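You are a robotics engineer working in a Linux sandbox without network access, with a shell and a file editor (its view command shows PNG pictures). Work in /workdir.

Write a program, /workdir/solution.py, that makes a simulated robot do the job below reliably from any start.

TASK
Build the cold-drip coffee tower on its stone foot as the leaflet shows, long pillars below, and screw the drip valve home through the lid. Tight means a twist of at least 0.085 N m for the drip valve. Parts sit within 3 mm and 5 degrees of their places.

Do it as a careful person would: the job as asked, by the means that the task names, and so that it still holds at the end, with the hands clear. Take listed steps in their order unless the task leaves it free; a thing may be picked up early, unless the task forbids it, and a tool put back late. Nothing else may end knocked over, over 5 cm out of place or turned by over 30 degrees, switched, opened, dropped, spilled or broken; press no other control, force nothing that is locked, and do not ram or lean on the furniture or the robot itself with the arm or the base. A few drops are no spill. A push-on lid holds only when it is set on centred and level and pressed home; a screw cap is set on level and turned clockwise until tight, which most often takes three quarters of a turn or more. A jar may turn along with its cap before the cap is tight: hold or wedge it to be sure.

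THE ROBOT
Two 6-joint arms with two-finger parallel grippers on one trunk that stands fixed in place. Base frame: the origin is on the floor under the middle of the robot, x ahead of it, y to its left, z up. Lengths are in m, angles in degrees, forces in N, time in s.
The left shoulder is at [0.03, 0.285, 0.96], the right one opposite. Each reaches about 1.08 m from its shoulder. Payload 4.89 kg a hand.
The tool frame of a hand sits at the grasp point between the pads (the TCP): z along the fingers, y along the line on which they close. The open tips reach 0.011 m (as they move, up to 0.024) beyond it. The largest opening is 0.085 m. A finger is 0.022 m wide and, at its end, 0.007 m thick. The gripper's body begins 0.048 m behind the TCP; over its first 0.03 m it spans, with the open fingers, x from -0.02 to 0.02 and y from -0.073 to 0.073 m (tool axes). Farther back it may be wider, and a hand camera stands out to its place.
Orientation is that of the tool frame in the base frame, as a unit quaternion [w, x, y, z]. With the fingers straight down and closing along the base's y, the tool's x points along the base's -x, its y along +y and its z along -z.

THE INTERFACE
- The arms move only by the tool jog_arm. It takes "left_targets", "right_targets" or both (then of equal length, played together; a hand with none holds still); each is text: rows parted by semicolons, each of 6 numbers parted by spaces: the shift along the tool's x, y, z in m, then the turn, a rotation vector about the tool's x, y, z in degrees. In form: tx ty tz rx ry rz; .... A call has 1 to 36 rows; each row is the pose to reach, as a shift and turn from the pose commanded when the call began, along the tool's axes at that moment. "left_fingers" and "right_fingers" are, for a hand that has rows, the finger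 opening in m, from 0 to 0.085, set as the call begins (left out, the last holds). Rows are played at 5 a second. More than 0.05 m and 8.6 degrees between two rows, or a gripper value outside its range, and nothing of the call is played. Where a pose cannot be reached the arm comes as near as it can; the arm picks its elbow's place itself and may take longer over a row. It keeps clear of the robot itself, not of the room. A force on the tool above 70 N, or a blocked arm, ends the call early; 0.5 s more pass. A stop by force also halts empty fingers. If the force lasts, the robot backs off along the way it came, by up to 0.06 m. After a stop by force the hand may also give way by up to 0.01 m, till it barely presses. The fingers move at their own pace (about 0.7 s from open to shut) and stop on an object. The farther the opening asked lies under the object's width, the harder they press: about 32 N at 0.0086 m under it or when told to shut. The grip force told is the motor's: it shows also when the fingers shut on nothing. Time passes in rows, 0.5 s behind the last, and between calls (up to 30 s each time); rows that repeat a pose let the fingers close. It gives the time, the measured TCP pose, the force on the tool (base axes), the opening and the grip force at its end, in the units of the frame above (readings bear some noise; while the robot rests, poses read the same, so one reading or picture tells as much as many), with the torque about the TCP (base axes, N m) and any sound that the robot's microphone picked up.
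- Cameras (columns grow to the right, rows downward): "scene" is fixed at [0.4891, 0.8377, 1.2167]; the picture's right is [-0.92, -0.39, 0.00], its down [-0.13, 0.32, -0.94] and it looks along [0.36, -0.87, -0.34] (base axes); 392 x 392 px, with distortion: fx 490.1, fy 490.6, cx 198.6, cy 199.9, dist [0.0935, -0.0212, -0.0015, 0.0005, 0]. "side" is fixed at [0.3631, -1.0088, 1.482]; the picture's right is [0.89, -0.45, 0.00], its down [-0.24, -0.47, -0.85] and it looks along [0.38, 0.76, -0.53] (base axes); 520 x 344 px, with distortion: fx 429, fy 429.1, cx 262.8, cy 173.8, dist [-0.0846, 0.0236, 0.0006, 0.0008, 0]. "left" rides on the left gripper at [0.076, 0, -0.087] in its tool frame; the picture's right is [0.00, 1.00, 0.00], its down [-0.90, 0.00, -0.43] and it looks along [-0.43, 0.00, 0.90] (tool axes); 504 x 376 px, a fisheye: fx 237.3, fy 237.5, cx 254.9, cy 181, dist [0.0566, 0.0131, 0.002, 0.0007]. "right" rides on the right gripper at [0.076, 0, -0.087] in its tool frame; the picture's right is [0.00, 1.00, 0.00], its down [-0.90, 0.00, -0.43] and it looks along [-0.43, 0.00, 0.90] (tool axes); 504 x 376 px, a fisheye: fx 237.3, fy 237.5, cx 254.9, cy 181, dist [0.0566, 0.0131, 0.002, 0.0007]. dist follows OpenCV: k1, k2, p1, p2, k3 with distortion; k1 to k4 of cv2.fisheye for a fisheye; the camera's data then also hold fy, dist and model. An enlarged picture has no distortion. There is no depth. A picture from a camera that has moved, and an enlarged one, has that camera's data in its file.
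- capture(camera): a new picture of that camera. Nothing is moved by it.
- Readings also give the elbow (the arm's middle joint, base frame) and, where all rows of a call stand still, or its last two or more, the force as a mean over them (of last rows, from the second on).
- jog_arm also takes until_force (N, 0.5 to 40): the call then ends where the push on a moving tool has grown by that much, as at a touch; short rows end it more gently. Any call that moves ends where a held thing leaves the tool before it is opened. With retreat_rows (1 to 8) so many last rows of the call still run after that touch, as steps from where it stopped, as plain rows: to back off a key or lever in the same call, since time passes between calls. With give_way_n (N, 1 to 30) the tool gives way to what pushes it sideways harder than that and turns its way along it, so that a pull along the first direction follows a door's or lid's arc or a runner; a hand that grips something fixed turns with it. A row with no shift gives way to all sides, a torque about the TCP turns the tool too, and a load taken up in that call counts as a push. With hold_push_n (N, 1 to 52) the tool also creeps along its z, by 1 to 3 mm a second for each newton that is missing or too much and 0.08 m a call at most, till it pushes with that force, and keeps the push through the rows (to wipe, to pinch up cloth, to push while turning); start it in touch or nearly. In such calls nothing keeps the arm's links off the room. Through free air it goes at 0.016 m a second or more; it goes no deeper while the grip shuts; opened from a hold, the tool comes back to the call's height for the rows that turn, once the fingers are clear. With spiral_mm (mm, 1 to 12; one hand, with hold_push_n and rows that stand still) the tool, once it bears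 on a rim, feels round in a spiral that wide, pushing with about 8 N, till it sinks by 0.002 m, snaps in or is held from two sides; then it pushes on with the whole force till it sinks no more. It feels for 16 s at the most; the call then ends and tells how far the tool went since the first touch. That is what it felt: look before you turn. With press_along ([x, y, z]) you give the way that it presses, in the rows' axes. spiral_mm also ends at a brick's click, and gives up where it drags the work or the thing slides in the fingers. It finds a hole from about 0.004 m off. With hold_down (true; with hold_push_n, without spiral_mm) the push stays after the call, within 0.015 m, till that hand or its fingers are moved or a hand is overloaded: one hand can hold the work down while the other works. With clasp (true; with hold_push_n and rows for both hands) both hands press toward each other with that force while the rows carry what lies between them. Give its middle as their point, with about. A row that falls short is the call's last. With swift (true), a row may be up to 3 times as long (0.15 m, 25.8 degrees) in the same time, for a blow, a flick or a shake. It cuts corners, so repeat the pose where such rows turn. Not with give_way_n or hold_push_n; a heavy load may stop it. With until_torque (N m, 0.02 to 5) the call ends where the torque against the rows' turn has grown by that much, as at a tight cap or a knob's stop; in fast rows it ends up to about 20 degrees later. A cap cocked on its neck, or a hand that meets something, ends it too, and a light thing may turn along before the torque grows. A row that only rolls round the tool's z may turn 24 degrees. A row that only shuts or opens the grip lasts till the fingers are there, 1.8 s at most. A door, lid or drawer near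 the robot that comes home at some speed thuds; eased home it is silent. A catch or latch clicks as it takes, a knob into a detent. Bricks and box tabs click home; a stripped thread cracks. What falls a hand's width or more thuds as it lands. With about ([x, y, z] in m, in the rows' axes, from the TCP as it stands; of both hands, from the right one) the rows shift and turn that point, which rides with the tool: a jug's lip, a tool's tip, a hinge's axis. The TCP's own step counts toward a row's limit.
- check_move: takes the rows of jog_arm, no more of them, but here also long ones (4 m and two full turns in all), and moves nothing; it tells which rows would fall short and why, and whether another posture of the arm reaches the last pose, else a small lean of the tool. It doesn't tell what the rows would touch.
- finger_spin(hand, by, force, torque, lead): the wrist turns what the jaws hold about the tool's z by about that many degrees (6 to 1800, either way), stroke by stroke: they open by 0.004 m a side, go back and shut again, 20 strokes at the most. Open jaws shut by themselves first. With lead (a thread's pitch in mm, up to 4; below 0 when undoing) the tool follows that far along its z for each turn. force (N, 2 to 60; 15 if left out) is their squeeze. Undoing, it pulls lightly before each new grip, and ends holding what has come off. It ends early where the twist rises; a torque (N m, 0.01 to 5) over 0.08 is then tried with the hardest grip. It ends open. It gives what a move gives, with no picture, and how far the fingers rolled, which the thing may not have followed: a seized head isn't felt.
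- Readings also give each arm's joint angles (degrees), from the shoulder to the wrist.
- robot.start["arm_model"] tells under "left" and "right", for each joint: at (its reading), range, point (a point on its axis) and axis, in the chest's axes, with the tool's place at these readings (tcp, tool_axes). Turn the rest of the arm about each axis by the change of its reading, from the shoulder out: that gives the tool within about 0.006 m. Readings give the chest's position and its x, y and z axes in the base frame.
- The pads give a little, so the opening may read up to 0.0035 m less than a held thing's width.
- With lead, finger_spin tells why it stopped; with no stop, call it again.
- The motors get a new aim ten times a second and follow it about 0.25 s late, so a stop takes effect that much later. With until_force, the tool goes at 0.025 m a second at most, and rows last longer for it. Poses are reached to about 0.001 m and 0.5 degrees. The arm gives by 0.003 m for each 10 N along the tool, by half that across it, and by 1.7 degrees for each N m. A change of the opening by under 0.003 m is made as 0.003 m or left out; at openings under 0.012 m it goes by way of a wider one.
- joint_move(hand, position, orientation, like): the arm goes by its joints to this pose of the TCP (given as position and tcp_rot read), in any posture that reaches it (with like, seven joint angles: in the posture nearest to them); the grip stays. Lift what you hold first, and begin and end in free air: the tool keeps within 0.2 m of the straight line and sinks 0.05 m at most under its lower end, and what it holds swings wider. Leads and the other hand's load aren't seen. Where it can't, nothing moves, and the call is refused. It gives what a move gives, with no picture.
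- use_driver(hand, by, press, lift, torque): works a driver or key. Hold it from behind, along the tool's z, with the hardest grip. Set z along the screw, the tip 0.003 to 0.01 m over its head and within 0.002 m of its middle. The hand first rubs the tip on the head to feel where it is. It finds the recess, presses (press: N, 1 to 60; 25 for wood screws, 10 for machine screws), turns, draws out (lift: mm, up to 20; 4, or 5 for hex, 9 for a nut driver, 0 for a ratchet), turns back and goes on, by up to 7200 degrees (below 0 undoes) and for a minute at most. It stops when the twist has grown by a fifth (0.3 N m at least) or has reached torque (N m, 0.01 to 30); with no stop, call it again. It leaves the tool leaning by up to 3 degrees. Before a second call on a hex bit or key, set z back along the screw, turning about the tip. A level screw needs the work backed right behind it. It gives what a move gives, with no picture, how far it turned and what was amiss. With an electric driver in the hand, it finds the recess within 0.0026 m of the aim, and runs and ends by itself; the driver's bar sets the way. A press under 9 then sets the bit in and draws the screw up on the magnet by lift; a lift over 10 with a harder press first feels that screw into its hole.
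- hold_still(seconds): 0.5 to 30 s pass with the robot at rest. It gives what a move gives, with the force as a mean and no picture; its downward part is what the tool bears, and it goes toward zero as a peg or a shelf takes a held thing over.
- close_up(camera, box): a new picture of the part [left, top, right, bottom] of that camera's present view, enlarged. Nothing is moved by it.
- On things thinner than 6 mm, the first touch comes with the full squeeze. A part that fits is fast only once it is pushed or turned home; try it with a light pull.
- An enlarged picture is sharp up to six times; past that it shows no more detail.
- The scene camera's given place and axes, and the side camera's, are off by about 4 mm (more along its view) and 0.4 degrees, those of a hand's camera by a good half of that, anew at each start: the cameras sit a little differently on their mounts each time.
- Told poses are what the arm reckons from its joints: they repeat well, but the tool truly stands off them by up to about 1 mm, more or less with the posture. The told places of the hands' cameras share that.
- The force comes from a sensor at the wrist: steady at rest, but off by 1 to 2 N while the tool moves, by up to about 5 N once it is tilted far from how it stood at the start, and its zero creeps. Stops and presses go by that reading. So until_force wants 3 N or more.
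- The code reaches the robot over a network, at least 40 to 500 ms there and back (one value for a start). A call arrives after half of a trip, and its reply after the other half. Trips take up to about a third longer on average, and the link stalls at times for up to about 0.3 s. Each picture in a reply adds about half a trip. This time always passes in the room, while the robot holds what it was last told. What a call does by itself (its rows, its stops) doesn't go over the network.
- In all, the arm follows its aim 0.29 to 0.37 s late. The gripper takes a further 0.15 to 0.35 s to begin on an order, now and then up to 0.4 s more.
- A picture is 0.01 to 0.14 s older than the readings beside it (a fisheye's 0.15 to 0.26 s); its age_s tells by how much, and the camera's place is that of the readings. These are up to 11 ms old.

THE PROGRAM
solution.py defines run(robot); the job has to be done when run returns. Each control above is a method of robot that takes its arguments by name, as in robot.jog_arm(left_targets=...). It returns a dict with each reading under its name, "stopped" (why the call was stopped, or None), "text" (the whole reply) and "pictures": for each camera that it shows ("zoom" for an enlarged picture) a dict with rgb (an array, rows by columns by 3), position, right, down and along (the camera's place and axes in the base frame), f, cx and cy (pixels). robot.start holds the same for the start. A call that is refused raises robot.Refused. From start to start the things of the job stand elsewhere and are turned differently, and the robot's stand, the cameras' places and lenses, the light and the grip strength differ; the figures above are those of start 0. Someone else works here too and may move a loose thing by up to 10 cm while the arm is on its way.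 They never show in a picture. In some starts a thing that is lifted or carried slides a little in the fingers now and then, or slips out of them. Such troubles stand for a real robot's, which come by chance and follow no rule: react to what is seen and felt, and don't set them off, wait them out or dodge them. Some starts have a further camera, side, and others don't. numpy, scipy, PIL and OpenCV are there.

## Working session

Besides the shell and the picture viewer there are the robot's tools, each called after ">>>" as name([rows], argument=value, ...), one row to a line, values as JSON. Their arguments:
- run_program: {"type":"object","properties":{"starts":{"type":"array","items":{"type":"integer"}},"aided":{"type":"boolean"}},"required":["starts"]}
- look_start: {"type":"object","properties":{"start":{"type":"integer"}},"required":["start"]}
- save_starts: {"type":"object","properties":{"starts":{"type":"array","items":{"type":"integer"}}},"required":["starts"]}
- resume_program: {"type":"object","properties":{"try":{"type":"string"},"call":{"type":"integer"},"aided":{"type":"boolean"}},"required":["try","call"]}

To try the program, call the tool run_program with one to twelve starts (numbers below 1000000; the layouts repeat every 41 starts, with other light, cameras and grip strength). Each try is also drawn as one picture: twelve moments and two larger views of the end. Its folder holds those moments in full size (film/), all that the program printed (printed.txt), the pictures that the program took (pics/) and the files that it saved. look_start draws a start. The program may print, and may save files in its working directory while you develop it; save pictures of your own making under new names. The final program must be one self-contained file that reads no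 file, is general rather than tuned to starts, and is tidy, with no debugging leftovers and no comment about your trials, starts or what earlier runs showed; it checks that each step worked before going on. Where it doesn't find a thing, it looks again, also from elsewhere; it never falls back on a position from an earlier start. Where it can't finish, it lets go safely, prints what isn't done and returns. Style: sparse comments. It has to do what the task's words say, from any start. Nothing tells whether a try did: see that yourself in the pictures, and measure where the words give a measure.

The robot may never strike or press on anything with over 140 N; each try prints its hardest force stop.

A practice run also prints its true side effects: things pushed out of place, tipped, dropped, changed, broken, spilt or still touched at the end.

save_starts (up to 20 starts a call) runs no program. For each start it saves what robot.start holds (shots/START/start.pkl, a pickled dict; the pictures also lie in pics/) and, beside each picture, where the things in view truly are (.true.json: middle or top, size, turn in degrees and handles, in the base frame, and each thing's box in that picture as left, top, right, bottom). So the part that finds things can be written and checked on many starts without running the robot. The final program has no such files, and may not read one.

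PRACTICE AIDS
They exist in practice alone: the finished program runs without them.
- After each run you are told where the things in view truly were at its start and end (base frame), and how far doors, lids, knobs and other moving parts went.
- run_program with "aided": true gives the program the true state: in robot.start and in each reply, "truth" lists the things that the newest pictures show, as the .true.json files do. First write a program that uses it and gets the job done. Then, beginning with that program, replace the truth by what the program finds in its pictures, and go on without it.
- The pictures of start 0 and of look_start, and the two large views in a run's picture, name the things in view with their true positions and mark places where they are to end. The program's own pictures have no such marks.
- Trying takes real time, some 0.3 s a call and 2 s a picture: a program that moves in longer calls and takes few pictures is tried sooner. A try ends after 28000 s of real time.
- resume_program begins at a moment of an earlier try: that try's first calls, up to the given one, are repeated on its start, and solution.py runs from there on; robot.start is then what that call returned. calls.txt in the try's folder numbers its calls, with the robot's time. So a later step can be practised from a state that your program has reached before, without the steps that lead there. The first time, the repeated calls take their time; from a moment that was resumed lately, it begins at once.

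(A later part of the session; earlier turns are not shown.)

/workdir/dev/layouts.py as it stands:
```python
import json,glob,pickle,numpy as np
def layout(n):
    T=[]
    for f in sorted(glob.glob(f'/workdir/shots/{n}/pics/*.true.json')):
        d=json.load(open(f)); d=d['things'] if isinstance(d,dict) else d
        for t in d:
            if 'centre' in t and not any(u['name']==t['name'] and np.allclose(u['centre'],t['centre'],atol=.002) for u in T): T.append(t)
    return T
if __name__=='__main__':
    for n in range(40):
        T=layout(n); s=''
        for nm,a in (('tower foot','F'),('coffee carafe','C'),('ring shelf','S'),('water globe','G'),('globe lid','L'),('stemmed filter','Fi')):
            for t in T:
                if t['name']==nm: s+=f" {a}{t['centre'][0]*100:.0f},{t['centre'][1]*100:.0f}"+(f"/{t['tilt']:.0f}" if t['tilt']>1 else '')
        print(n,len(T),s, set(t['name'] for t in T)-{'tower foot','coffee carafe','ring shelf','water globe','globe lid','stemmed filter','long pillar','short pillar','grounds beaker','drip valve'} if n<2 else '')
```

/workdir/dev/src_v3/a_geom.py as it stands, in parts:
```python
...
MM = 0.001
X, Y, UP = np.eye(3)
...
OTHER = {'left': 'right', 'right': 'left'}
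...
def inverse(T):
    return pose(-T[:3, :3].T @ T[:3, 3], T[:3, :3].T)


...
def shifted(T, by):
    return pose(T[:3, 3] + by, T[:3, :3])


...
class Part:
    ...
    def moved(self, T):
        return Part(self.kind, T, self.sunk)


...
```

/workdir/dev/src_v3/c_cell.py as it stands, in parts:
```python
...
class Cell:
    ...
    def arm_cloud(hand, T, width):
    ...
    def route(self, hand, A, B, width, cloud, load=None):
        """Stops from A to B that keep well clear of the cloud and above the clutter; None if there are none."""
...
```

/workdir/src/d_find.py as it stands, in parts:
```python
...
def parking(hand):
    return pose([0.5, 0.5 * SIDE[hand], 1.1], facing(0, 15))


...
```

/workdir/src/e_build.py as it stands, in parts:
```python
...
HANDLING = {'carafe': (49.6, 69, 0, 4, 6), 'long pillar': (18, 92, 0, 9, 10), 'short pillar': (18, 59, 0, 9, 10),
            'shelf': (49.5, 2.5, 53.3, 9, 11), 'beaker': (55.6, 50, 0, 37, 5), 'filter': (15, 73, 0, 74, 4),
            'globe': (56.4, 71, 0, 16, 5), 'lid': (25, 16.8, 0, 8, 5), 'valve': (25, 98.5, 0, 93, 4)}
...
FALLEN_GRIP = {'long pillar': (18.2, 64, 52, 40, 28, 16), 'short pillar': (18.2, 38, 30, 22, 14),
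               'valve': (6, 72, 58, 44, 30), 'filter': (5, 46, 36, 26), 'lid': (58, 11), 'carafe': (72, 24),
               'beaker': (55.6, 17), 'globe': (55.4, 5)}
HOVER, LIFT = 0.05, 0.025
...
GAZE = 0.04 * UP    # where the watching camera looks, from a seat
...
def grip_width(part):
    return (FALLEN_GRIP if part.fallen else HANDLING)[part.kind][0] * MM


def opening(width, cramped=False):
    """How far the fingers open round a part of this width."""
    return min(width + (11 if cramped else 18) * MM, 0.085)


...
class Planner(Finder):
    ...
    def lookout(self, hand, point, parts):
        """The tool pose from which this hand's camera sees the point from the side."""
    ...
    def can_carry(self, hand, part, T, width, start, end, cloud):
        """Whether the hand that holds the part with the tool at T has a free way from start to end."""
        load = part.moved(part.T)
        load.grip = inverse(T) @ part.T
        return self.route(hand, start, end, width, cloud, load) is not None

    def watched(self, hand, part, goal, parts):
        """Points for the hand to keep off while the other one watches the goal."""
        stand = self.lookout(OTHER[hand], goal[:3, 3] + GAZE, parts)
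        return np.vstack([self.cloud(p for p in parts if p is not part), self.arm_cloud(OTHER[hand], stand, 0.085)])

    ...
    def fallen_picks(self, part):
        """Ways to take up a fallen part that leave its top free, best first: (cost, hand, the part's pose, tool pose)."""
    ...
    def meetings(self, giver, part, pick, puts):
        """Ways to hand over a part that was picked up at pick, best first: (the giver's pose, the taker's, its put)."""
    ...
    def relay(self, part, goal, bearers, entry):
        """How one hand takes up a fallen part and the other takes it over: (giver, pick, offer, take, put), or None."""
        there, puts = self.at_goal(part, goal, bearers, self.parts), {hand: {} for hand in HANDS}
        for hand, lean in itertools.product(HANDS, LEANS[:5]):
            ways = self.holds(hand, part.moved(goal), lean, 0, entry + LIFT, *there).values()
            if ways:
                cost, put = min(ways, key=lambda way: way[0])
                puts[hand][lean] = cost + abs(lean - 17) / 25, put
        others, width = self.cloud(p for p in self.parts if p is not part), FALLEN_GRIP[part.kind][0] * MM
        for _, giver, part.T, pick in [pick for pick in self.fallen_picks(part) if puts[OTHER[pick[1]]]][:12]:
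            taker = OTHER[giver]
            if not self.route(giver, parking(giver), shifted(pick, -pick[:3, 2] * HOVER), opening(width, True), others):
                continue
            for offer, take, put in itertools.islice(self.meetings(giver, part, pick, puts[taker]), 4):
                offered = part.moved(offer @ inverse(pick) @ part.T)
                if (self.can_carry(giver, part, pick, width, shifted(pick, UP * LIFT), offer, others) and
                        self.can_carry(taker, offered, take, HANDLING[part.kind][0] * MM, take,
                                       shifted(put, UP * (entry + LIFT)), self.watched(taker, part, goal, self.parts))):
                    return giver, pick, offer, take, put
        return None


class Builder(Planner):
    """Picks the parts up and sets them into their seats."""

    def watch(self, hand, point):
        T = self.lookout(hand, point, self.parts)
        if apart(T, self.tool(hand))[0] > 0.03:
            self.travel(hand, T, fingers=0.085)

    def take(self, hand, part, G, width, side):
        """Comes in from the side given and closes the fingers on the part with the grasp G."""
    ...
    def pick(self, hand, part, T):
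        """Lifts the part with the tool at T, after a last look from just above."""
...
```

```bash
cd /workdir; cat dev/simfall.py; sed -n 1,200p dev/sim.py; nproc
```

```text
"""kinematic dry run: each part falls once to a random pose"""
import sys; sys.path.insert(0,'/workdir/dev')
src=open('/workdir/dev/sim.py').read().replace("if __name__=='__main__':","if False:").replace("in('pick','grab')","in('take',)")
exec(src)
class Fall(Sim):
    def add(s,seat):
        loose=[p for p in s.of(seat.kind) if p not in s.built]; p=min(loose,key=lambda p:norm(p.base-s.foot.base))
        if LYING[p.kind] and s.rng.uniform()<(.5 if p.kind not in GLASS else .3):
            if p.sunk: s.fixtures=np.vstack([s.fixtures,p.base+Shape.skin(0,.012,0,p.sunk)])
            others=[o for o in s.parts if o is not p]; cl=s.cloud(others)
            for _ in range(200):
                t=s.rng.uniform(0,.8); q=Part(p.kind,pose(p.base*(1-t)+s.foot.base*t+flat(s.rng.normal(0,.05,3))))
                tilt=s.rng.choice(LYING[p.kind]) if p.kind!='lid' else s.rng.choice([180,180,170,90,126]); w=s.rng.uniform(0,360)
                q.T=resting(q,rot(UP,w)@rot(Y,tilt)@UP,BOARD)
                if q.shape.distance(apply(inverse(q.T),cl)).min()>0 and not overlaps(q,others) and q.middle[0]<s.foot.base[0]+.2: break
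            p.T,p.sunk=q.T,0; t0=time.process_time(); s.room=99
            tag='%s %d/%d at%s'%(p.kind,tilt,w,((q.middle-s.foot.base)[:2]*100).round().astype(int))
            keep=[o for o in loose if o is not p]; 
            for o in keep: s.built.append(o)
            try:
                r=Job.add(s,seat); s.log.append('ok %s %.0fs r%.0f'%(tag,time.process_time()-t0,s.room))
            except RuntimeError as e:
                s.log.append('FAIL %s %.0fs %s n=%d'%(tag,time.process_time()-t0,str(e).split(': ')[-1],len(s.fallen_picks(p)) if p.fallen else -1)); p.T=seat.T; p.hand=None; s.built.append(p); r=p
                for h in HANDS: s.T[h]=parking(h)
            for o in keep: s.built.remove(o)
            return r
        return Job.add(s,seat)
    def put_down(s,p): pass
def one(a):
    import io,contextlib
    n,seed=a; s=Fall(n,seed); res='ok'
    try:
        with contextlib.redirect_stdout(io.StringIO()): s.build()
    except Exception as e: res='CRASH %r at %s'%(e,[(f.name,f.lineno) for f in traceback.extract_tb(e.__traceback__)][1:])
    return '%d/%d %s\n  '%(n,seed,res)+'\n  '.join(l for l in s.log if l[:2] in('ok','FA'))
if __name__=='__main__':
    import multiprocessing as mp
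    seed=int(sys.argv[1]); ns=[int(a) for a in sys.argv[2:]] or range(40)
    with mp.Pool(2) as P:
        for r in P.imap(one,[(n,seed) for n in ns]): print(r,flush=True)
"""kinematic dry run of the planner on true layouts"""
import os,sys,traceback; sys.path.insert(0,'/workdir/dev')
exec(open('/workdir/dev/lib.py').read())
from layouts import layout
def fit(views,spreads,*a,**k): return {p:.7 for p in spreads}
def best_shift(views,part,*a,**k): return .5,part.T
def print(*a,**k):
    Sim.why=str(a[0]); __import__("builtins").print(*a,**k)
class R:
    class Refused(Exception): pass
class Sim(Job):
    def __init__(s,n,seed=0,verbose=False):
        R.start=pickle.load(open(f'/workdir/shots/{n%40}/start.pkl','rb')); Job.__init__(s,R)
        s.T={h:Job.tool(s,h) for h in HANDS}; s.w={h:.085 for h in HANDS}; s.n=n; s.rng=np.random.default_rng(seed+n*100); s.seed=seed
        s.log=[]; s.calls=0; s.rows=0; s.worst=(1,''); s.verbose=verbose; s.room=99
    def tool(s,h): return s.T[h]
    def width(s,h): return s.w[h]
    def zoom(s,*a): return None
    def wide(s,*a): return None
    def call(s,*a,**k): pass
    def bears(s,*a): return True
    def refine(s,*a,**k): return .7
    def search(s,p): raise RuntimeError('search '+p.kind+' '+s.why)
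    def glance(s,*a): return None
    def tighten(s,*a): return .2
    def play(s,h,poses,fingers=None,**o):
        s.calls+=1; s.rows+=len(poses); prev=s.T[h]
        assert len(poses)<=36
        for T in poses:
            d,a=apart(prev,T); assert d<.0501 and a<8.61,(d,a); prev=T
            r=posture(h,T)[0]
            if r<8 and os.environ.get('V'): print(h,round(r),T[:3,3].round(3),T[:3,2].round(2),T[:3,0].round(2),poses[-1][:3,3].round(3),file=sys.stderr)
            if r<s.room: s.room=r; s.where='/'.join(f.name for f in traceback.extract_stack()[-5:-1])
        s.T[h]=poses[-1]
        if fingers is not None:
            s.w[h]=fingers
            if sys._getframe(3).f_code.co_name in('take',) and sys._getframe(2).f_code.co_name=='rest': s.w[h]=fingers+.012
        for p in s.parts:
            if p.hand: p.T=s.T[p.hand]@p.grip
        if 'until_torque' in o: return 'torque'
    def take_stock(s):
        L=true_parts(layout(s.n%40)); s.foot=next(p for p in L if p.kind=='foot')
        if s.seed: s.foot.T=turned(s.foot.T,rot(UP,s.rng.uniform(-8,8)),s.foot.base)
        for p in L:
            p.sunk=KIT.get(p.kind,(0,0))[1]
            if p.tilt>2: p.T=turned(p.T,rot(rot(UP,s.rng.uniform(0,360))@X,p.tilt),p.middle)
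            if p.kind=='shelf' and s.seed: p.T=turned(p.T,rot(UP,s.rng.uniform(0,360)),p.base)
        s.parts=[s.foot]+[p for p in L if p is not s.foot]; s.fixtures=leaflet(s.foot.base)
        if s.seed>1:
            for _ in range(100):
                p=s.rng.choice([p for p in s.parts[1:] if not p.sunk]); T=shifted(p.T,rot(UP,s.rng.uniform(0,360))@X*s.rng.uniform(.04,.1)); q=p.moved(T)
                if q.base[0]<1.08 and all(norm(flat(o.middle-q.middle))>o.shape.radius+q.shape.radius+.015 for o in s.parts if o is not p): p.T=T; s.log.append('moved '+p.kind+str(q.base[:2].round(2))); break
        parts,s.parts=s.parts,[]; s.sweep(0*X); s.parts=parts
        for h in HANDS[::-1]:
            s.park(OTHER[h]); s.travel(h,s.viewpoint(s.foot.middle,heading(s.foot.base-shoulder_of(h))-SIDE[h]*10,48,.34))
    def plan(s,part,*a,**k):
        r=Job.plan(s,part,*a,**k)
        if r and r[0]>1.6 or s.verbose: s.log.append('%s %s'%(part.kind,r and '%.1f%s'%(r[0],r[1][0])))
        return r
    def set_aside(s,p,*a): s.log.append('ASIDE '+p.kind); return Job.set_aside(s,p,*a)
def one(a):
    import io,contextlib
    n,seed=a; s=Sim(n,seed); t=time.process_time(); res='ok'
    try:
        with contextlib.redirect_stdout(io.StringIO()): s.build()
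    except Exception as e: res='FAIL %r at %s'%(e,[f.name for f in traceback.extract_tb(e.__traceback__)][1:])
    return '%d/%d %s built %d cpu %.0f rows %d room %.0f %s'%(n,seed,res,len(s.built),time.process_time()-t,s.rows,s.room,s.log)+(s.where if s.room<12 else '')
if __name__=='__main__':
    import multiprocessing as mp
    seed=int(sys.argv[1]); ns=[int(a) for a in sys.argv[2:]] or range(40)
    with mp.Pool(2) as P:
        for r in P.imap(one,[(n,seed) for n in ns]): print(r,flush=True)
2
```

```bash
cd /workdir; export OMP_NUM_THREADS=1 OPENBLAS_NUM_THREADS=1; cp -r src dev/src_v4
python3 - <<'E'
p='src/e_build.py'; s=open(p).read()
old=s[s.index("        others, width = self.cloud(p for p in self.parts if p is not part), FALLEN_GRIP[part.kind][0] * MM\n"):s.index("class Builder(Planner):")]
new='''        others, width = self.cloud(p for p in self.parts if p is not part), FALLEN_GRIP[part.kind][0] * MM
        for _, giver, part.T, pick in [pick for pick in self.fallen_picks(part) if puts[OTHER[pick[1]]]][:12]:
            if not self.route(giver, parking(giver), shifted(pick, -pick[:3, 2] * HOVER), opening(width, True), others):
                continue
            for offer, take, put in itertools.islice(self.meetings(giver, part, pick, puts[OTHER[giver]]), 6):
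                if (self.can_carry(giver, part, pick, width, shifted(pick, UP * LIFT), offer, others) and
                        self.can_meet(giver, part, pick, offer, take, shifted(put, UP * (entry + LIFT)), goal)):
                    return giver, pick, offer, take, put
        return None

    def can_meet(self, giver, part, pick, offer, take, end, goal):
        """Whether the taker has free ways to the offered part and on to end, and the giver one to its lookout."""
        taker, offered = OTHER[giver], part.moved(offer @ inverse(pick) @ part.T)
        width, rest = HANDLING[part.kind][0] * MM, [p for p in self.parts if p is not part]
        cloud = self.cloud([*rest, offered])
        return (self.route(taker, parking(taker), shifted(take, offered.axis * HOVER), 0.085,
                           np.vstack([cloud, self.arm_cloud(giver, offer, grip_width(part))])) and
                self.route(giver, shifted(offer, -offer[:3, 2] * HOVER), self.lookout(giver, goal[:3, 3] + GAZE, rest), 0.085,
                           np.vstack([cloud, self.arm_cloud(taker, take, width)])) and
                self.can_carry(taker, offered, take, width, take, end, self.watched(taker, part, goal, self.parts)))


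'''
s=s.replace(old,new); open(p,'w').write(s)
E
cat dev/lib.py | head -20; ./mk.sh; time python3 dev/simfall.py 1 38 19
```

```text
import glob,pickle,sys,time
for f in sorted(glob.glob('/workdir/src/[a-z]_*.py')): exec(compile(open(f).read(),f,'exec'))
NAMES={'tower foot':'foot','ring shelf':'shelf','coffee carafe':'carafe','grounds beaker':'beaker','stemmed filter':'filter','water globe':'globe','globe lid':'lid','drip valve':'valve','long pillar':'long pillar','short pillar':'short pillar'}
def true_parts(T):
    out=[]
    for t in T:
        if t['name'] in NAMES:
            k=NAMES[t['name']]; c=np.array(t['centre'],float)
            p=Part(k,pose(c-UP*SHAPES[k].height/2,rot(UP,t['yaw']+90))); p.tilt=t['tilt']; p.c=c; out.append(p)
    return out
def overlay(view,parts,scene=(),z=2,flip=True):
    im=cv2.resize(view.rgb,None,fx=z,fy=z,interpolation=cv2.INTER_CUBIC)
    for p in parts:
        _,px,n,_,w=view.edges(p,scene)
        for (u,v),ww in zip(px,w): cv2.circle(im,(int((u+.5)*z*8-4),int((v+.5)*z*8-4)),8,(255,0,255) if ww>.45 else (0,120,255),-1,cv2.LINE_AA,3)
    return im[::-1,::-1] if flip else im
def sheet(ims,n,name='/tmp/a.png',s=1):
    H=max(i.shape[0] for i in ims);W=max(i.shape[1] for i in ims)
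    S=np.zeros((H*((len(ims)+n-1)//n),W*n,3),np.uint8)
    for k,i in enumerate(ims): S[k//n*H:k//n*H+i.shape[0],k%n*W:k%n*W+i.shape[1]]=i
38/1 ok
  ok short pillar 90/181 at[ -4 -10] 5s r34
  ok short pillar 90/93 at[ -5 -25] 6s r20
  ok lid 170/143 at[ 14 -29] 2s r28
  ok valve 85/299 at[-11 -39] 4s r30
19/1 ok
  ok carafe 180/127 at[-5 33] 3s r27
  ok short pillar 90/130 at[  6 -13] 6s r26
  ok short pillar 90/30 at[ -5 -15] 5s r36
  ok short pillar 90/231 at[  0 -25] 5s r33
  ok lid 180/133 at[  8 -17] 5s r24
real	0m40.275s
user	1m19.043s
sys	0m0.424s
```

>>> run_program(starts=[40,42,67,68,69,70,71,72,73,74,75,76], aided=false)

```text
start 40: the program ran to its end; ended at 1225 s after 527 calls; force stops 0; side effects: none; picture: runs/028_start40/film.png
truly, at the start (base frame, m): tower foot middle [0.785, -0.03, 0.752], turned -90.0 degrees; long pillar middle [0.895, -0.195, 0.812], turned -90.0 degrees; long pillar middle [0.895, -0.265, 0.812], turned -90.0 degrees; long pillar middle [0.895, -0.335, 0.812], turned -90.0 degrees; ring shelf middle [0.782, 0.179, 0.757], turned -90.0 degrees; short pillar middle [0.83, -0.195, 0.795], turned -90.0 degrees; short pillar middle [0.83, -0.265, 0.795], turned -90.0 degrees; short pillar middle [0.83, -0.335, 0.795], turned -90.0 degrees; ring shelf middle [0.94, 0.36, 0.757], turned -85.0 degrees; coffee carafe middle [0.75, 0.345, 0.791], turned -90.0 degrees; grounds beaker middle [0.744, -0.205, 0.786], turned -90.0 degrees; stemmed filter middle [0.966, -0.303, 0.785], turned -65.0 degrees; water globe middle [0.947, -0.019, 0.781], turned 58.0 degrees; globe lid middle [0.818, -0.407, 0.761], turned -144.0 degrees; drip valve middle [0.742, -0.4, 0.803], turned 90.0 degrees; pillar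 board middle [0.81, -0.305, 0.756], turned -90.0 degrees
truly, at the end (base frame, m): tower foot middle [0.785, -0.03, 0.752], turned -90.0 degrees; long pillar middle [0.847, -0.03, 0.819], turned -66.0 degrees; long pillar middle [0.754, 0.024, 0.819], turned -8.0 degrees; long pillar middle [0.754, -0.084, 0.819], turned -54.0 degrees; ring shelf middle [0.784, -0.03, 0.883], turned -90.0 degrees; short pillar middle [0.846, -0.031, 0.929], turned -56.0 degrees; short pillar middle [0.753, 0.024, 0.929], turned -91.0 degrees; short pillar middle [0.753, -0.083, 0.929], turned -79.0 degrees; ring shelf middle [0.784, -0.03, 0.976], turned -90.0 degrees; coffee carafe middle [0.785, -0.03, 0.803], turned -128.0 degrees; grounds beaker middle [0.784, -0.03, 0.894], turned -78.0 degrees; stemmed filter middle [0.785, -0.03, 0.905], turned -55.0 degrees; water globe middle [0.784, -0.029, 1.01], turned 46.0 degrees; globe lid middle [0.784, -0.029, 1.057], turned 113.0 degrees; drip valve middle [0.784, -0.029, 1.029], turned 113.0 degrees
Trying again: the carafe slipped out of the fingers.
Trying again: the long pillar slipped out of the fingers.
The tower stands, and the valve is tight at 0.18 N m.

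start 42: the program ran to its end; ended at 1173 s after 515 calls; force stops 0; side effects: none; picture: runs/028_start42/film.png
truly, at the start (base frame, m): tower foot middle [0.785, 0.02, 0.752], turned -90.0 degrees; long pillar middle [0.895, -0.145, 0.812], turned -90.0 degrees; long pillar middle [0.895, -0.215, 0.812], turned -90.0 degrees; long pillar middle [0.895, -0.285, 0.812], turned -90.0 degrees; ring shelf middle [0.773, 0.246, 0.757], turned -92.0 degrees; short pillar middle [0.83, -0.145, 0.795], turned -90.0 degrees; short pillar middle [0.83, -0.215, 0.795], turned -90.0 degrees; short pillar middle [0.83, -0.285, 0.795], turned -90.0 degrees; ring shelf middle [0.941, 0.414, 0.757], turned 2.0 degrees; coffee carafe middle [0.794, 0.407, 0.791], turned -84.0 degrees; grounds beaker middle [0.744, -0.155, 0.786], turned -90.0 degrees; stemmed filter middle [0.94, -0.349, 0.789], turned 100.0 degrees; water globe middle [0.938, 0.208, 0.789], turned -92.0 degrees; globe lid middle [0.81, -0.378, 0.761], turned 162.0 degrees; drip valve middle [0.742, -0.35, 0.803], turned 90.0 degrees; wide glassware board middle [0.843, 0.31, 0.744], turned -92.0 degrees
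truly, at the end (base frame, m): tower foot middle [0.785, 0.02, 0.752], turned -90.0 degrees; long pillar middle [0.847, 0.02, 0.819], turned -102.0 degrees; long pillar middle [0.754, 0.074, 0.819], turned 6.0 degrees; long pillar middle [0.754, -0.034, 0.819], turned -66.0 degrees; ring shelf middle [0.785, 0.02, 0.883], turned -90.0 degrees; short pillar middle [0.847, 0.019, 0.929], turned -67.0 degrees; short pillar middle [0.753, -0.033, 0.929], turned -72.0 degrees; short pillar middle [0.754, 0.074, 0.929], turned -19.0 degrees; ring shelf middle [0.785, 0.02, 0.976], turned 29.0 degrees; coffee carafe middle [0.785, 0.02, 0.803], turned -108.0 degrees; grounds beaker middle [0.784, 0.02, 0.894], turned -78.0 degrees; stemmed filter middle [0.784, 0.02, 0.905], turned 136.0 degrees; water globe middle [0.785, 0.02, 1.01], turned -106.0 degrees; globe lid middle [0.785, 0.02, 1.057], turned 102.0 degrees; drip valve middle [0.785, 0.02, 1.029], turned 125.0 degrees
The beaker stopped short of its seat; trying again.
Trying again: the short pillar slipped out of the fingers.
The tower stands, and the valve is tight at 0.16 N m.

start 67: the program ran to its end; ended at 1034 s after 489 calls; force stops 0; side effects: none; picture: runs/028_start67/film.png
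truly, at the start (base frame, m): tower foot middle [0.785, -0.03, 0.752], turned -90.0 degrees; long pillar middle [0.895, -0.195, 0.812], turned -90.0 degrees; long pillar middle [0.895, -0.265, 0.812], turned -90.0 degrees; long pillar middle [0.895, -0.335, 0.812], turned -90.0 degrees; ring shelf middle [0.778, 0.176, 0.757], turned -91.0 degrees; short pillar middle [0.83, -0.195, 0.795], turned -90.0 degrees; short pillar middle [0.83, -0.265, 0.795], turned -90.0 degrees; short pillar middle [0.83, -0.335, 0.795], turned -90.0 degrees; ring shelf middle [0.91, 0.356, 0.757], turned 5.0 degrees; coffee carafe middle [0.741, 0.374, 0.791], turned -11.0 degrees; grounds beaker middle [0.744, -0.205, 0.786], turned -90.0 degrees; stemmed filter middle [0.937, -0.421, 0.79], turned -77.0 degrees; water globe middle [0.948, 0.09, 0.789], turned 46.0 degrees; globe lid middle [0.85, -0.415, 0.761], turned -90.0 degrees; drip valve middle [0.742, -0.4, 0.803], turned 90.0 degrees; pillar board middle [0.81, -0.305, 0.756], turned -90.0 degrees
truly, at the end (base frame, m): tower foot middle [0.785, -0.03, 0.752], turned -90.0 degrees; long pillar middle [0.847, -0.03, 0.819], turned -66.0 degrees; long pillar middle [0.754, 0.024, 0.819], turned -6.0 degrees; long pillar middle [0.754, -0.084, 0.819], turned -54.0 degrees; ring shelf middle [0.785, -0.03, 0.883], turned -90.0 degrees; short pillar middle [0.847, -0.03, 0.929], turned -67.0 degrees; short pillar middle [0.754, 0.024, 0.929], turned -91.0 degrees; short pillar middle [0.754, -0.083, 0.929], turned -79.0 degrees; ring shelf middle [0.785, -0.03, 0.976], turned 29.0 degrees; coffee carafe middle [0.785, -0.03, 0.803], turned -47.0 degrees; grounds beaker middle [0.785, -0.029, 0.894], turned -79.0 degrees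; stemmed filter middle [0.785, -0.03, 0.905], turned -53.0 degrees; water globe middle [0.785, -0.029, 1.01], turned 32.0 degrees; globe lid middle [0.785, -0.029, 1.057], turned -92.0 degrees; drip valve middle [0.785, -0.029, 1.029], turned 112.0 degrees
Trying again: the fingers met something on their way to the shelf.
The beaker stopped short of its seat; trying again.
The tower stands, and the valve is tight at 0.22 N m.

start 68: the program ran to its end; ended at 704 s after 225 calls; force stops 0; side effects: none; picture: runs/028_start68/film.png
truly, at the start (base frame, m): tower foot middle [0.785, -0.08, 0.752], turned -90.0 degrees; long pillar middle [0.895, -0.245, 0.812], turned -90.0 degrees; long pillar middle [0.895, -0.315, 0.812], turned -90.0 degrees; long pillar middle [0.895, -0.385, 0.812], turned -90.0 degrees; ring shelf middle [0.778, 0.127, 0.757], turned -90.0 degrees; short pillar middle [0.83, -0.245, 0.795], turned -90.0 degrees; short pillar middle [0.83, -0.315, 0.795], turned -90.0 degrees; short pillar middle [0.83, -0.385, 0.795], turned -90.0 degrees; ring shelf middle [0.902, 0.319, 0.757], turned 72.0 degrees; coffee carafe middle [0.746, 0.293, 0.791], turned -90.0 degrees; grounds beaker middle [0.744, -0.255, 0.786], turned -90.0 degrees; stemmed filter middle [0.969, -0.281, 0.785], turned -16.0 degrees; water globe middle [0.93, 0.087, 0.789], turned -31.0 degrees; globe lid middle [0.969, -0.425, 0.753], turned -161.0 degrees; drip valve middle [0.742, -0.45, 0.803], turned 90.0 degrees; wide glassware board middle [0.846, 0.193, 0.744], turned -90.0 degrees
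truly, at the end (base frame, m): tower foot middle [0.785, -0.08, 0.752], turned -90.0 degrees; long pillar middle [1.02, -0.135, 0.749], turned 0.0 degrees; long pillar middle [0.847, -0.08, 0.819], turned -66.0 degrees; long pillar middle [0.754, -0.026, 0.819], turned 5.0 degrees; ring shelf middle [0.778, 0.127, 0.757], turned -90.0 degrees; short pillar middle [0.83, -0.245, 0.795], turned -90.0 degrees; short pillar middle [0.83, -0.315, 0.795], turned -90.0 degrees; short pillar middle [0.83, -0.385, 0.795], turned -90.0 degrees; ring shelf middle [0.902, 0.319, 0.757], turned 72.0 degrees; coffee carafe middle [0.785, -0.08, 0.803], turned -117.0 degrees; grounds beaker middle [0.744, -0.255, 0.786], turned -90.0 degrees; stemmed filter middle [0.969, -0.281, 0.785], turned -16.0 degrees; water globe middle [0.93, 0.088, 0.789], turned -31.0 degrees; globe lid middle [0.969, -0.425, 0.753], turned -161.0 degrees; drip valve middle [0.742, -0.45, 0.803], turned 90.0 degrees
Trying again: the carafe slipped out of the fingers.
Trying again: the long pillar slipped out of the fingers.
Trying again: no hand gets at the long pillar.
Trying again: no hand gets at the long pillar.
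Trying again: no hand gets at the long pillar.
Trying again: no hand gets at the long pillar.
Trying again: no hand gets at the long pillar.
Trying again: no hand gets at the long pillar.
Not finished: no hand gets at the long pillar. Still to be set: shelf, long pillar, short pillar, valve, beaker, globe, filter, lid. The valve is not known to be tight and home.

start 69: the program ran to its end; ended at 1115 s after 491 calls; force stops 0; side effects: none; picture: runs/028_start69/film.png
truly, at the start (base frame, m): tower foot middle [0.785, -0.08, 0.752], turned -90.0 degrees; long pillar middle [0.895, -0.245, 0.812], turned -90.0 degrees; long pillar middle [0.895, -0.315, 0.812], turned -90.0 degrees; long pillar middle [0.895, -0.385, 0.812], turned -90.0 degrees; ring shelf middle [0.782, 0.129, 0.757], turned -90.0 degrees; short pillar middle [0.83, -0.245, 0.795], turned -90.0 degrees; short pillar middle [0.83, -0.315, 0.795], turned -90.0 degrees; short pillar middle [0.83, -0.385, 0.795], turned -90.0 degrees; ring shelf middle [0.916, 0.334, 0.757], turned 166.0 degrees; coffee carafe middle [0.724, 0.309, 0.791], turned 114.0 degrees; grounds beaker middle [0.744, -0.255, 0.786], turned -90.0 degrees; stemmed filter middle [0.954, -0.317, 0.785], turned -144.0 degrees; water globe middle [0.921, 0.113, 0.789], turned -4.0 degrees; globe lid middle [0.925, -0.449, 0.76], turned -62.0 degrees; drip valve middle [0.742, -0.45, 0.803], turned 90.0 degrees; pillar board middle [0.81, -0.355, 0.756], turned -90.0 degrees
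truly, at the end (base frame, m): tower foot middle [0.785, -0.08, 0.752], turned -90.0 degrees; long pillar middle [0.847, -0.079, 0.819], turned -55.0 degrees; long pillar middle [0.753, -0.026, 0.819], turned -5.0 degrees; long pillar middle [0.754, -0.133, 0.819], turned -54.0 degrees; ring shelf middle [0.784, -0.079, 0.883], turned -90.0 degrees; short pillar middle [0.846, -0.079, 0.929], turned -65.0 degrees; short pillar middle [0.753, -0.026, 0.929], turned -89.0 degrees; short pillar middle [0.753, -0.133, 0.929], turned -66.0 degrees; ring shelf middle [0.784, -0.079, 0.976], turned 150.0 degrees; coffee carafe middle [0.785, -0.08, 0.803], turned 90.0 degrees; grounds beaker middle [0.784, -0.079, 0.894], turned -77.0 degrees; stemmed filter middle [0.783, -0.079, 0.905], turned -131.0 degrees; water globe middle [0.784, -0.079, 1.01], turned -14.0 degrees; globe lid middle [0.784, -0.079, 1.057], turned -35.0 degrees; drip valve middle [0.784, -0.079, 1.029], turned 117.0 degrees
The tower stands, and the valve is tight at 0.28 N m.

start 70: the program ran to its end; ended at 1146 s after 516 calls; force stops 0; side effects: none; picture: runs/028_start70/film.png
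truly, at the start (base frame, m): tower foot middle [0.785, -0.03, 0.752], turned -90.0 degrees; long pillar middle [0.895, -0.195, 0.812], turned -90.0 degrees; long pillar middle [0.895, -0.265, 0.812], turned -90.0 degrees; long pillar middle [0.895, -0.335, 0.812], turned -90.0 degrees; ring shelf middle [0.782, 0.179, 0.757], turned -90.0 degrees; short pillar middle [0.83, -0.195, 0.795], turned -90.0 degrees; short pillar middle [0.83, -0.265, 0.795], turned -90.0 degrees; short pillar middle [0.83, -0.335, 0.795], turned -90.0 degrees; ring shelf middle [0.918, 0.311, 0.757], turned -90.0 degrees; coffee carafe middle [0.724, 0.377, 0.791], turned -159.0 degrees; grounds beaker middle [0.744, -0.205, 0.786], turned -90.0 degrees; stemmed filter middle [0.742, -0.305, 0.793], turned -90.0 degrees; water globe middle [0.949, 0.004, 0.781], turned 129.0 degrees; globe lid middle [0.885, -0.409, 0.761], turned 109.0 degrees; drip valve middle [0.742, -0.4, 0.803], turned 90.0 degrees; wide glassware board middle [0.85, 0.245, 0.744], turned -90.0 degrees
truly, at the end (base frame, m): tower foot middle [0.785, -0.03, 0.752], turned -90.0 degrees; long pillar middle [0.847, -0.03, 0.819], turned -65.0 degrees; long pillar middle [0.754, 0.024, 0.819], turned -6.0 degrees; long pillar middle [0.754, -0.084, 0.819], turned -54.0 degrees; ring shelf middle [0.785, -0.03, 0.883], turned -90.0 degrees; short pillar middle [0.847, -0.029, 0.929], turned -66.0 degrees; short pillar middle [0.754, 0.024, 0.93], turned -89.0 degrees; short pillar middle [0.754, -0.083, 0.929], turned -78.0 degrees; ring shelf middle [0.785, -0.029, 0.976], turned -90.0 degrees; coffee carafe middle [0.786, -0.03, 0.803], turned 165.0 degrees; grounds beaker middle [0.786, -0.029, 0.894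], turned -75.0 degrees; stemmed filter middle [0.784, -0.028, 0.905], turned -77.0 degrees; water globe middle [0.785, -0.029, 1.01], turned 124.0 degrees; globe lid middle [0.785, -0.029, 1.057], turned 113.0 degrees; drip valve middle [0.785, -0.029, 1.029], turned 113.0 degrees
The beaker stopped short of its seat; trying again.
Trying again: the globe slipped out of the fingers.
The tower stands, and the valve is tight at 0.24 N m.

start 71: the program ran to its end; ended at 1272 s after 480 calls; force stops 0; side effects: none; picture: runs/028_start71/film.png
truly, at the start (base frame, m): tower foot middle [0.835, -0.08, 0.752], turned -90.0 degrees; long pillar middle [0.945, -0.245, 0.812], turned -90.0 degrees; long pillar middle [0.945, -0.315, 0.812], turned -90.0 degrees; long pillar middle [0.945, -0.385, 0.812], turned -90.0 degrees; ring shelf middle [0.828, 0.162, 0.757], turned -93.0 degrees; short pillar middle [0.88, -0.245, 0.795], turned -90.0 degrees; short pillar middle [0.88, -0.315, 0.795], turned -90.0 degrees; short pillar middle [0.88, -0.385, 0.795], turned -90.0 degrees; ring shelf middle [0.97, 0.287, 0.757], turned -93.0 degrees; coffee carafe middle [0.764, 0.315, 0.791], turned 140.0 degrees; grounds beaker middle [0.794, -0.255, 0.786], turned -90.0 degrees; stemmed filter middle [1.013, -0.341, 0.785], turned -44.0 degrees; water globe middle [1.004, -0.056, 0.781], turned 8.0 degrees; globe lid middle [0.985, -0.48, 0.758], turned -176.0 degrees; drip valve middle [0.792, -0.45, 0.803], turned 90.0 degrees; pillar board middle [0.86, -0.355, 0.756], turned -90.0 degrees
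truly, at the end (base frame, m): tower foot middle [0.835, -0.08, 0.752], turned -90.0 degrees; long pillar middle [0.897, -0.08, 0.819], turned -66.0 degrees; long pillar middle [0.804, -0.027, 0.819], turned -6.0 degrees; long pillar middle [0.804, -0.134, 0.819], turned -53.0 degrees; ring shelf middle [0.835, -0.08, 0.883], turned -90.0 degrees; short pillar middle [0.896, -0.08, 0.929], turned -66.0 degrees; short pillar middle [0.803, -0.027, 0.929], turned -90.0 degrees; short pillar middle [0.804, -0.135, 0.929], turned -67.0 degrees; ring shelf middle [0.834, -0.08, 0.976], turned -89.0 degrees; coffee carafe middle [0.836, -0.079, 0.803], turned 115.0 degrees; grounds beaker middle [0.834, -0.08, 0.894], turned -77.0 degrees; stemmed filter middle [0.834, -0.08, 0.905], turned -20.0 degrees; water globe middle [0.835, -0.08, 1.01], turned 33.0 degrees; globe lid middle [0.835, -0.08, 1.057], turned -155.0 degrees; drip valve middle [0.835, -0.08, 1.029], turned 115.0 degrees
The tower stands, and the valve is tight at 0.29 N m.

start 72: the program ran to its end; ended at 1051 s after 489 calls; force stops 0; side effects: none; picture: runs/028_start72/film.png
truly, at the start (base frame, m): tower foot middle [0.785, -0.03, 0.752], turned -90.0 degrees; long pillar middle [0.895, -0.195, 0.812], turned -90.0 degrees; long pillar middle [0.895, -0.265, 0.812], turned -90.0 degrees; long pillar middle [0.895, -0.335, 0.812], turned -90.0 degrees; ring shelf middle [0.787, 0.171, 0.757], turned -88.0 degrees; short pillar middle [0.83, -0.195, 0.795], turned -90.0 degrees; short pillar middle [0.83, -0.265, 0.795], turned -90.0 degrees; short pillar middle [0.83, -0.335, 0.795], turned -90.0 degrees; ring shelf middle [0.919, 0.308, 0.757], turned -88.0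 degrees; coffee carafe middle [0.748, 0.314, 0.791], turned -121.0 degrees; grounds beaker middle [0.744, -0.205, 0.786], turned -90.0 degrees; stemmed filter middle [0.939, -0.4, 0.789], turned -165.0 degrees; water globe middle [0.936, -0.052, 0.781], turned 3.0 degrees; globe lid middle [0.82, -0.44, 0.761], turned -35.0 degrees; drip valve middle [0.742, -0.4, 0.803], turned 90.0 degrees; pillar board middle [0.81, -0.305, 0.756], turned -90.0 degrees
truly, at the end (base frame, m): tower foot middle [0.785, -0.03, 0.752], turned -90.0 degrees; long pillar middle [0.847, -0.03, 0.819], turned -65.0 degrees; long pillar middle [0.754, 0.023, 0.819], turned -5.0 degrees; long pillar middle [0.754, -0.084, 0.819], turned -53.0 degrees; ring shelf middle [0.785, -0.03, 0.883], turned -89.0 degrees; short pillar middle [0.847, -0.029, 0.929], turned -65.0 degrees; short pillar middle [0.754, 0.023, 0.929], turned -89.0 degrees; short pillar middle [0.755, -0.085, 0.93], turned -78.0 degrees; ring shelf middle [0.786, -0.03, 0.976], turned -89.0 degrees; coffee carafe middle [0.785, -0.029, 0.803], turned -145.0 degrees; grounds beaker middle [0.785, -0.03, 0.894], turned -78.0 degrees; stemmed filter middle [0.785, -0.03, 0.905], turned -143.0 degrees; water globe middle [0.786, -0.031, 1.01], turned 30.0 degrees; globe lid middle [0.786, -0.031, 1.057], turned -18.0 degrees; drip valve middle [0.786, -0.031, 1.029], turned 117.0 degrees
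The tower stands, and the valve is tight at 0.31 N m.

start 73: the program ran to its end; ended at 1088 s after 498 calls; force stops 0; side effects: none; picture: runs/028_start73/film.png
truly, at the start (base frame, m): tower foot middle [0.785, 0.02, 0.752], turned -90.0 degrees; long pillar middle [0.895, -0.145, 0.812], turned -90.0 degrees; long pillar middle [0.895, -0.215, 0.812], turned -90.0 degrees; long pillar middle [0.895, -0.285, 0.812], turned -90.0 degrees; ring shelf middle [0.782, 0.229, 0.757], turned -90.0 degrees; short pillar middle [0.83, -0.145, 0.795], turned -90.0 degrees; short pillar middle [0.83, -0.215, 0.795], turned -90.0 degrees; short pillar middle [0.83, -0.285, 0.795], turned -90.0 degrees; ring shelf middle [0.918, 0.361, 0.757], turned -90.0 degrees; coffee carafe middle [0.758, 0.426, 0.791], turned 119.0 degrees; grounds beaker middle [0.744, -0.155, 0.786], turned -90.0 degrees; stemmed filter middle [0.793, -0.333, 0.793], turned 174.0 degrees; water globe middle [0.94, 0.05, 0.781], turned -90.0 degrees; globe lid middle [0.969, -0.267, 0.753], turned 23.0 degrees; drip valve middle [0.742, -0.35, 0.803], turned 90.0 degrees; pillar board middle [0.81, -0.255, 0.756], turned -90.0 degrees
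truly, at the end (base frame, m): tower foot middle [0.785, 0.02, 0.752], turned -90.0 degrees; long pillar middle [0.847, 0.02, 0.819], turned -102.0 degrees; long pillar middle [0.754, 0.074, 0.819], turned 6.0 degrees; long pillar middle [0.754, -0.033, 0.819], turned -66.0 degrees; ring shelf middle [0.785, 0.02, 0.883], turned -90.0 degrees; short pillar middle [0.847, 0.021, 0.929], turned -66.0 degrees; short pillar middle [0.754, 0.074, 0.929], turned -90.0 degrees; short pillar middle [0.754, -0.033, 0.929], turned -78.0 degrees; ring shelf middle [0.785, 0.02, 0.976], turned -90.0 degrees; coffee carafe middle [0.785, 0.02, 0.803], turned 95.0 degrees; grounds beaker middle [0.785, 0.02, 0.894], turned -78.0 degrees; stemmed filter middle [0.785, 0.02, 0.905], turned -162.0 degrees; water globe middle [0.784, 0.021, 1.01], turned -90.0 degrees; globe lid middle [0.784, 0.021, 1.057], turned 46.0 degrees; drip valve middle [0.784, 0.021, 1.029], turned 126.0 degrees
The tower stands, and the valve is tight at 0.36 N m.

start 74: the program ran to its end; ended at 986 s after 467 calls; force stops 0; side effects: none; picture: runs/028_start74/film.png
truly, at the start (base frame, m): tower foot middle [0.785, 0.02, 0.752], turned -90.0 degrees; long pillar middle [0.895, -0.145, 0.812], turned -90.0 degrees; long pillar middle [0.895, -0.215, 0.812], turned -90.0 degrees; long pillar middle [0.895, -0.285, 0.812], turned -90.0 degrees; ring shelf middle [0.782, 0.229, 0.757], turned -90.0 degrees; short pillar middle [0.83, -0.145, 0.795], turned -90.0 degrees; short pillar middle [0.83, -0.215, 0.795], turned -90.0 degrees; short pillar middle [0.83, -0.285, 0.795], turned -90.0 degrees; ring shelf middle [0.958, 0.422, 0.757], turned -103.0 degrees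; coffee carafe middle [0.781, 0.406, 0.791], turned -90.0 degrees; grounds beaker middle [0.744, -0.155, 0.786], turned -90.0 degrees; stemmed filter middle [0.72, -0.295, 0.793], turned 97.0 degrees; water globe middle [0.942, 0.115, 0.785], turned -116.0 degrees; globe lid middle [0.969, -0.314, 0.753], turned -101.0 degrees; drip valve middle [0.742, -0.35, 0.803], turned 90.0 degrees; pillar board middle [0.81, -0.255, 0.756], turned -90.0 degrees
truly, at the end (base frame, m): tower foot middle [0.785, 0.02, 0.752], turned -90.0 degrees; long pillar middle [0.847, 0.02, 0.819], turned -102.0 degrees; long pillar middle [0.754, 0.074, 0.819], turned 6.0 degrees; long pillar middle [0.754, -0.034, 0.819], turned -65.0 degrees; ring shelf middle [0.785, 0.02, 0.883], turned -90.0 degrees; short pillar middle [0.847, 0.02, 0.929], turned -114.0 degrees; short pillar middle [0.754, 0.074, 0.929], turned -78.0 degrees; short pillar middle [0.754, -0.033, 0.929], turned -77.0 degrees; ring shelf middle [0.785, 0.02, 0.976], turned -90.0 degrees; coffee carafe middle [0.784, 0.02, 0.803], turned -114.0 degrees; grounds beaker middle [0.785, 0.02, 0.894], turned -78.0 degrees; stemmed filter middle [0.785, 0.019, 0.905], turned 157.0 degrees; water globe middle [0.784, 0.02, 1.01], turned -78.0 degrees; globe lid middle [0.784, 0.02, 1.057], turned -77.0 degrees; drip valve middle [0.784, 0.02, 1.029], turned 126.0 degrees
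The tower stands, and the valve is tight at 0.25 N m.

start 75: the program ran to its end; ended at 1179 s after 481 calls; force stops 0; side effects: none; picture: runs/028_start75/film.png
truly, at the start (base frame, m): tower foot middle [0.835, -0.03, 0.752], turned -90.0 degrees; long pillar middle [0.945, -0.195, 0.812], turned -90.0 degrees; long pillar middle [0.945, -0.265, 0.812], turned -90.0 degrees; long pillar middle [0.945, -0.335, 0.812], turned -90.0 degrees; ring shelf middle [0.832, 0.179, 0.757], turned -90.0 degrees; short pillar middle [0.88, -0.195, 0.795], turned -90.0 degrees; short pillar middle [0.88, -0.265, 0.795], turned -90.0 degrees; short pillar middle [0.88, -0.335, 0.795], turned -90.0 degrees; ring shelf middle [0.968, 0.311, 0.757], turned -90.0 degrees; coffee carafe middle [0.773, 0.364, 0.791], turned 54.0 degrees; grounds beaker middle [0.794, -0.205, 0.786], turned -90.0 degrees; stemmed filter middle [1.019, -0.305, 0.785], turned 89.0 degrees; water globe middle [0.988, 0.156, 0.789], turned 103.0 degrees; globe lid middle [0.878, -0.407, 0.761], turned 140.0 degrees; drip valve middle [0.792, -0.4, 0.803], turned 90.0 degrees
truly, at the end (base frame, m): tower foot middle [0.835, -0.03, 0.752], turned -90.0 degrees; long pillar middle [0.897, -0.03, 0.819], turned -66.0 degrees; long pillar middle [0.804, 0.024, 0.819], turned -6.0 degrees; long pillar middle [0.803, -0.084, 0.819], turned -54.0 degrees; ring shelf middle [0.834, -0.03, 0.883], turned -90.0 degrees; short pillar middle [0.896, -0.031, 0.929], turned -66.0 degrees; short pillar middle [0.804, 0.023, 0.929], turned -79.0 degrees; short pillar middle [0.803, -0.084, 0.929], turned -66.0 degrees; ring shelf middle [0.834, -0.031, 0.976], turned -91.0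 degrees; coffee carafe middle [0.835, -0.029, 0.803], turned 17.0 degrees; grounds beaker middle [0.835, -0.031, 0.894], turned -78.0 degrees; stemmed filter middle [0.834, -0.031, 0.905], turned 100.0 degrees; water globe middle [0.834, -0.031, 1.01], turned 77.0 degrees; globe lid middle [0.834, -0.031, 1.057], turned 54.0 degrees; drip valve middle [0.834, -0.031, 1.029], turned 112.0 degrees
The tower stands, and the valve is tight at 0.26 N m.

start 76: the program ran to its end; ended at 1054 s after 513 calls; force stops 0; side effects: none; picture: runs/028_start76/film.png
truly, at the start (base frame, m): tower foot middle [0.785, 0.02, 0.752], turned -90.0 degrees; long pillar middle [0.895, -0.145, 0.812], turned -90.0 degrees; long pillar middle [0.895, -0.215, 0.812], turned -90.0 degrees; long pillar middle [0.895, -0.285, 0.812], turned -90.0 degrees; ring shelf middle [0.785, 0.217, 0.757], turned -89.0 degrees; short pillar middle [0.83, -0.145, 0.795], turned -90.0 degrees; short pillar middle [0.83, -0.215, 0.795], turned -90.0 degrees; short pillar middle [0.83, -0.285, 0.795], turned -90.0 degrees; ring shelf middle [0.918, 0.352, 0.757], turned -89.0 degrees; coffee carafe middle [0.717, 0.406, 0.791], turned -107.0 degrees; grounds beaker middle [0.744, -0.155, 0.786], turned -90.0 degrees; stemmed filter middle [0.742, -0.255, 0.793], turned -90.0 degrees; water globe middle [0.945, 0.057, 0.781], turned 0.0 degrees; globe lid middle [0.877, -0.375, 0.761], turned 138.0 degrees; drip valve middle [0.742, -0.35, 0.803], turned 90.0 degrees; wide glassware board middle [0.852, 0.284, 0.744], turned -89.0 degrees
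truly, at the end (base frame, m): tower foot middle [0.785, 0.02, 0.752], turned -90.0 degrees; long pillar middle [0.847, 0.02, 0.819], turned -102.0 degrees; long pillar middle [0.754, 0.074, 0.819], turned 6.0 degrees; long pillar middle [0.754, -0.034, 0.819], turned -66.0 degrees; ring shelf middle [0.785, 0.02, 0.883], turned -90.0 degrees; short pillar middle [0.847, 0.021, 0.929], turned -65.0 degrees; short pillar middle [0.753, 0.074, 0.929], turned -6.0 degrees; short pillar middle [0.754, -0.034, 0.929], turned -78.0 degrees; ring shelf middle [0.785, 0.021, 0.976], turned -89.0 degrees; coffee carafe middle [0.785, 0.02, 0.803], turned -131.0 degrees; grounds beaker middle [0.784, 0.02, 0.894], turned -78.0 degrees; stemmed filter middle [0.784, 0.021, 0.905], turned -65.0 degrees; water globe middle [0.785, 0.021, 1.01], turned 1.0 degrees; globe lid middle [0.785, 0.021, 1.057], turned 177.0 degrees; drip valve middle [0.785, 0.021, 1.029], turned 131.0 degrees
Trying again: the shelf is no longer where it was.
The tower stands, and the valve is tight at 0.43 N m.
```

```bash
cd /workdir; ls runs/028_start68 runs/028_start68/film; ls runs/028_start68/pics | tail -30; cp -r src dev/src_v5; cp solution.py dev/solution_028.py
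```

```text
runs/028_start68:
calls.txt
film
film.png
pics
printed.txt
solution.py

runs/028_start68/film:
00_0s.png
01_30s.png
02_50s.png
03_115s.png
04_139s.png
05_196s.png
06_233s.png
07_307s.png
08_368s.png
09_481s.png
10_576s.png
11_704s.png
224_right.json
224_right.png
226_right.json
226_right.png
229_right.json
229_right.png
232_zoom.json
232_zoom.png
234_zoom.json
234_zoom.png
238_right.json
238_right.png
240_right.json
240_right.png
242_right.json
242_right.png
246_zoom.json
246_zoom.png
248_zoom.json
248_zoom.png
251_right.json
251_right.png
253_right.json
253_right.png
255_right.json
255_right.png
259_zoom.json
259_zoom.png
261_zoom.json
261_zoom.png
```

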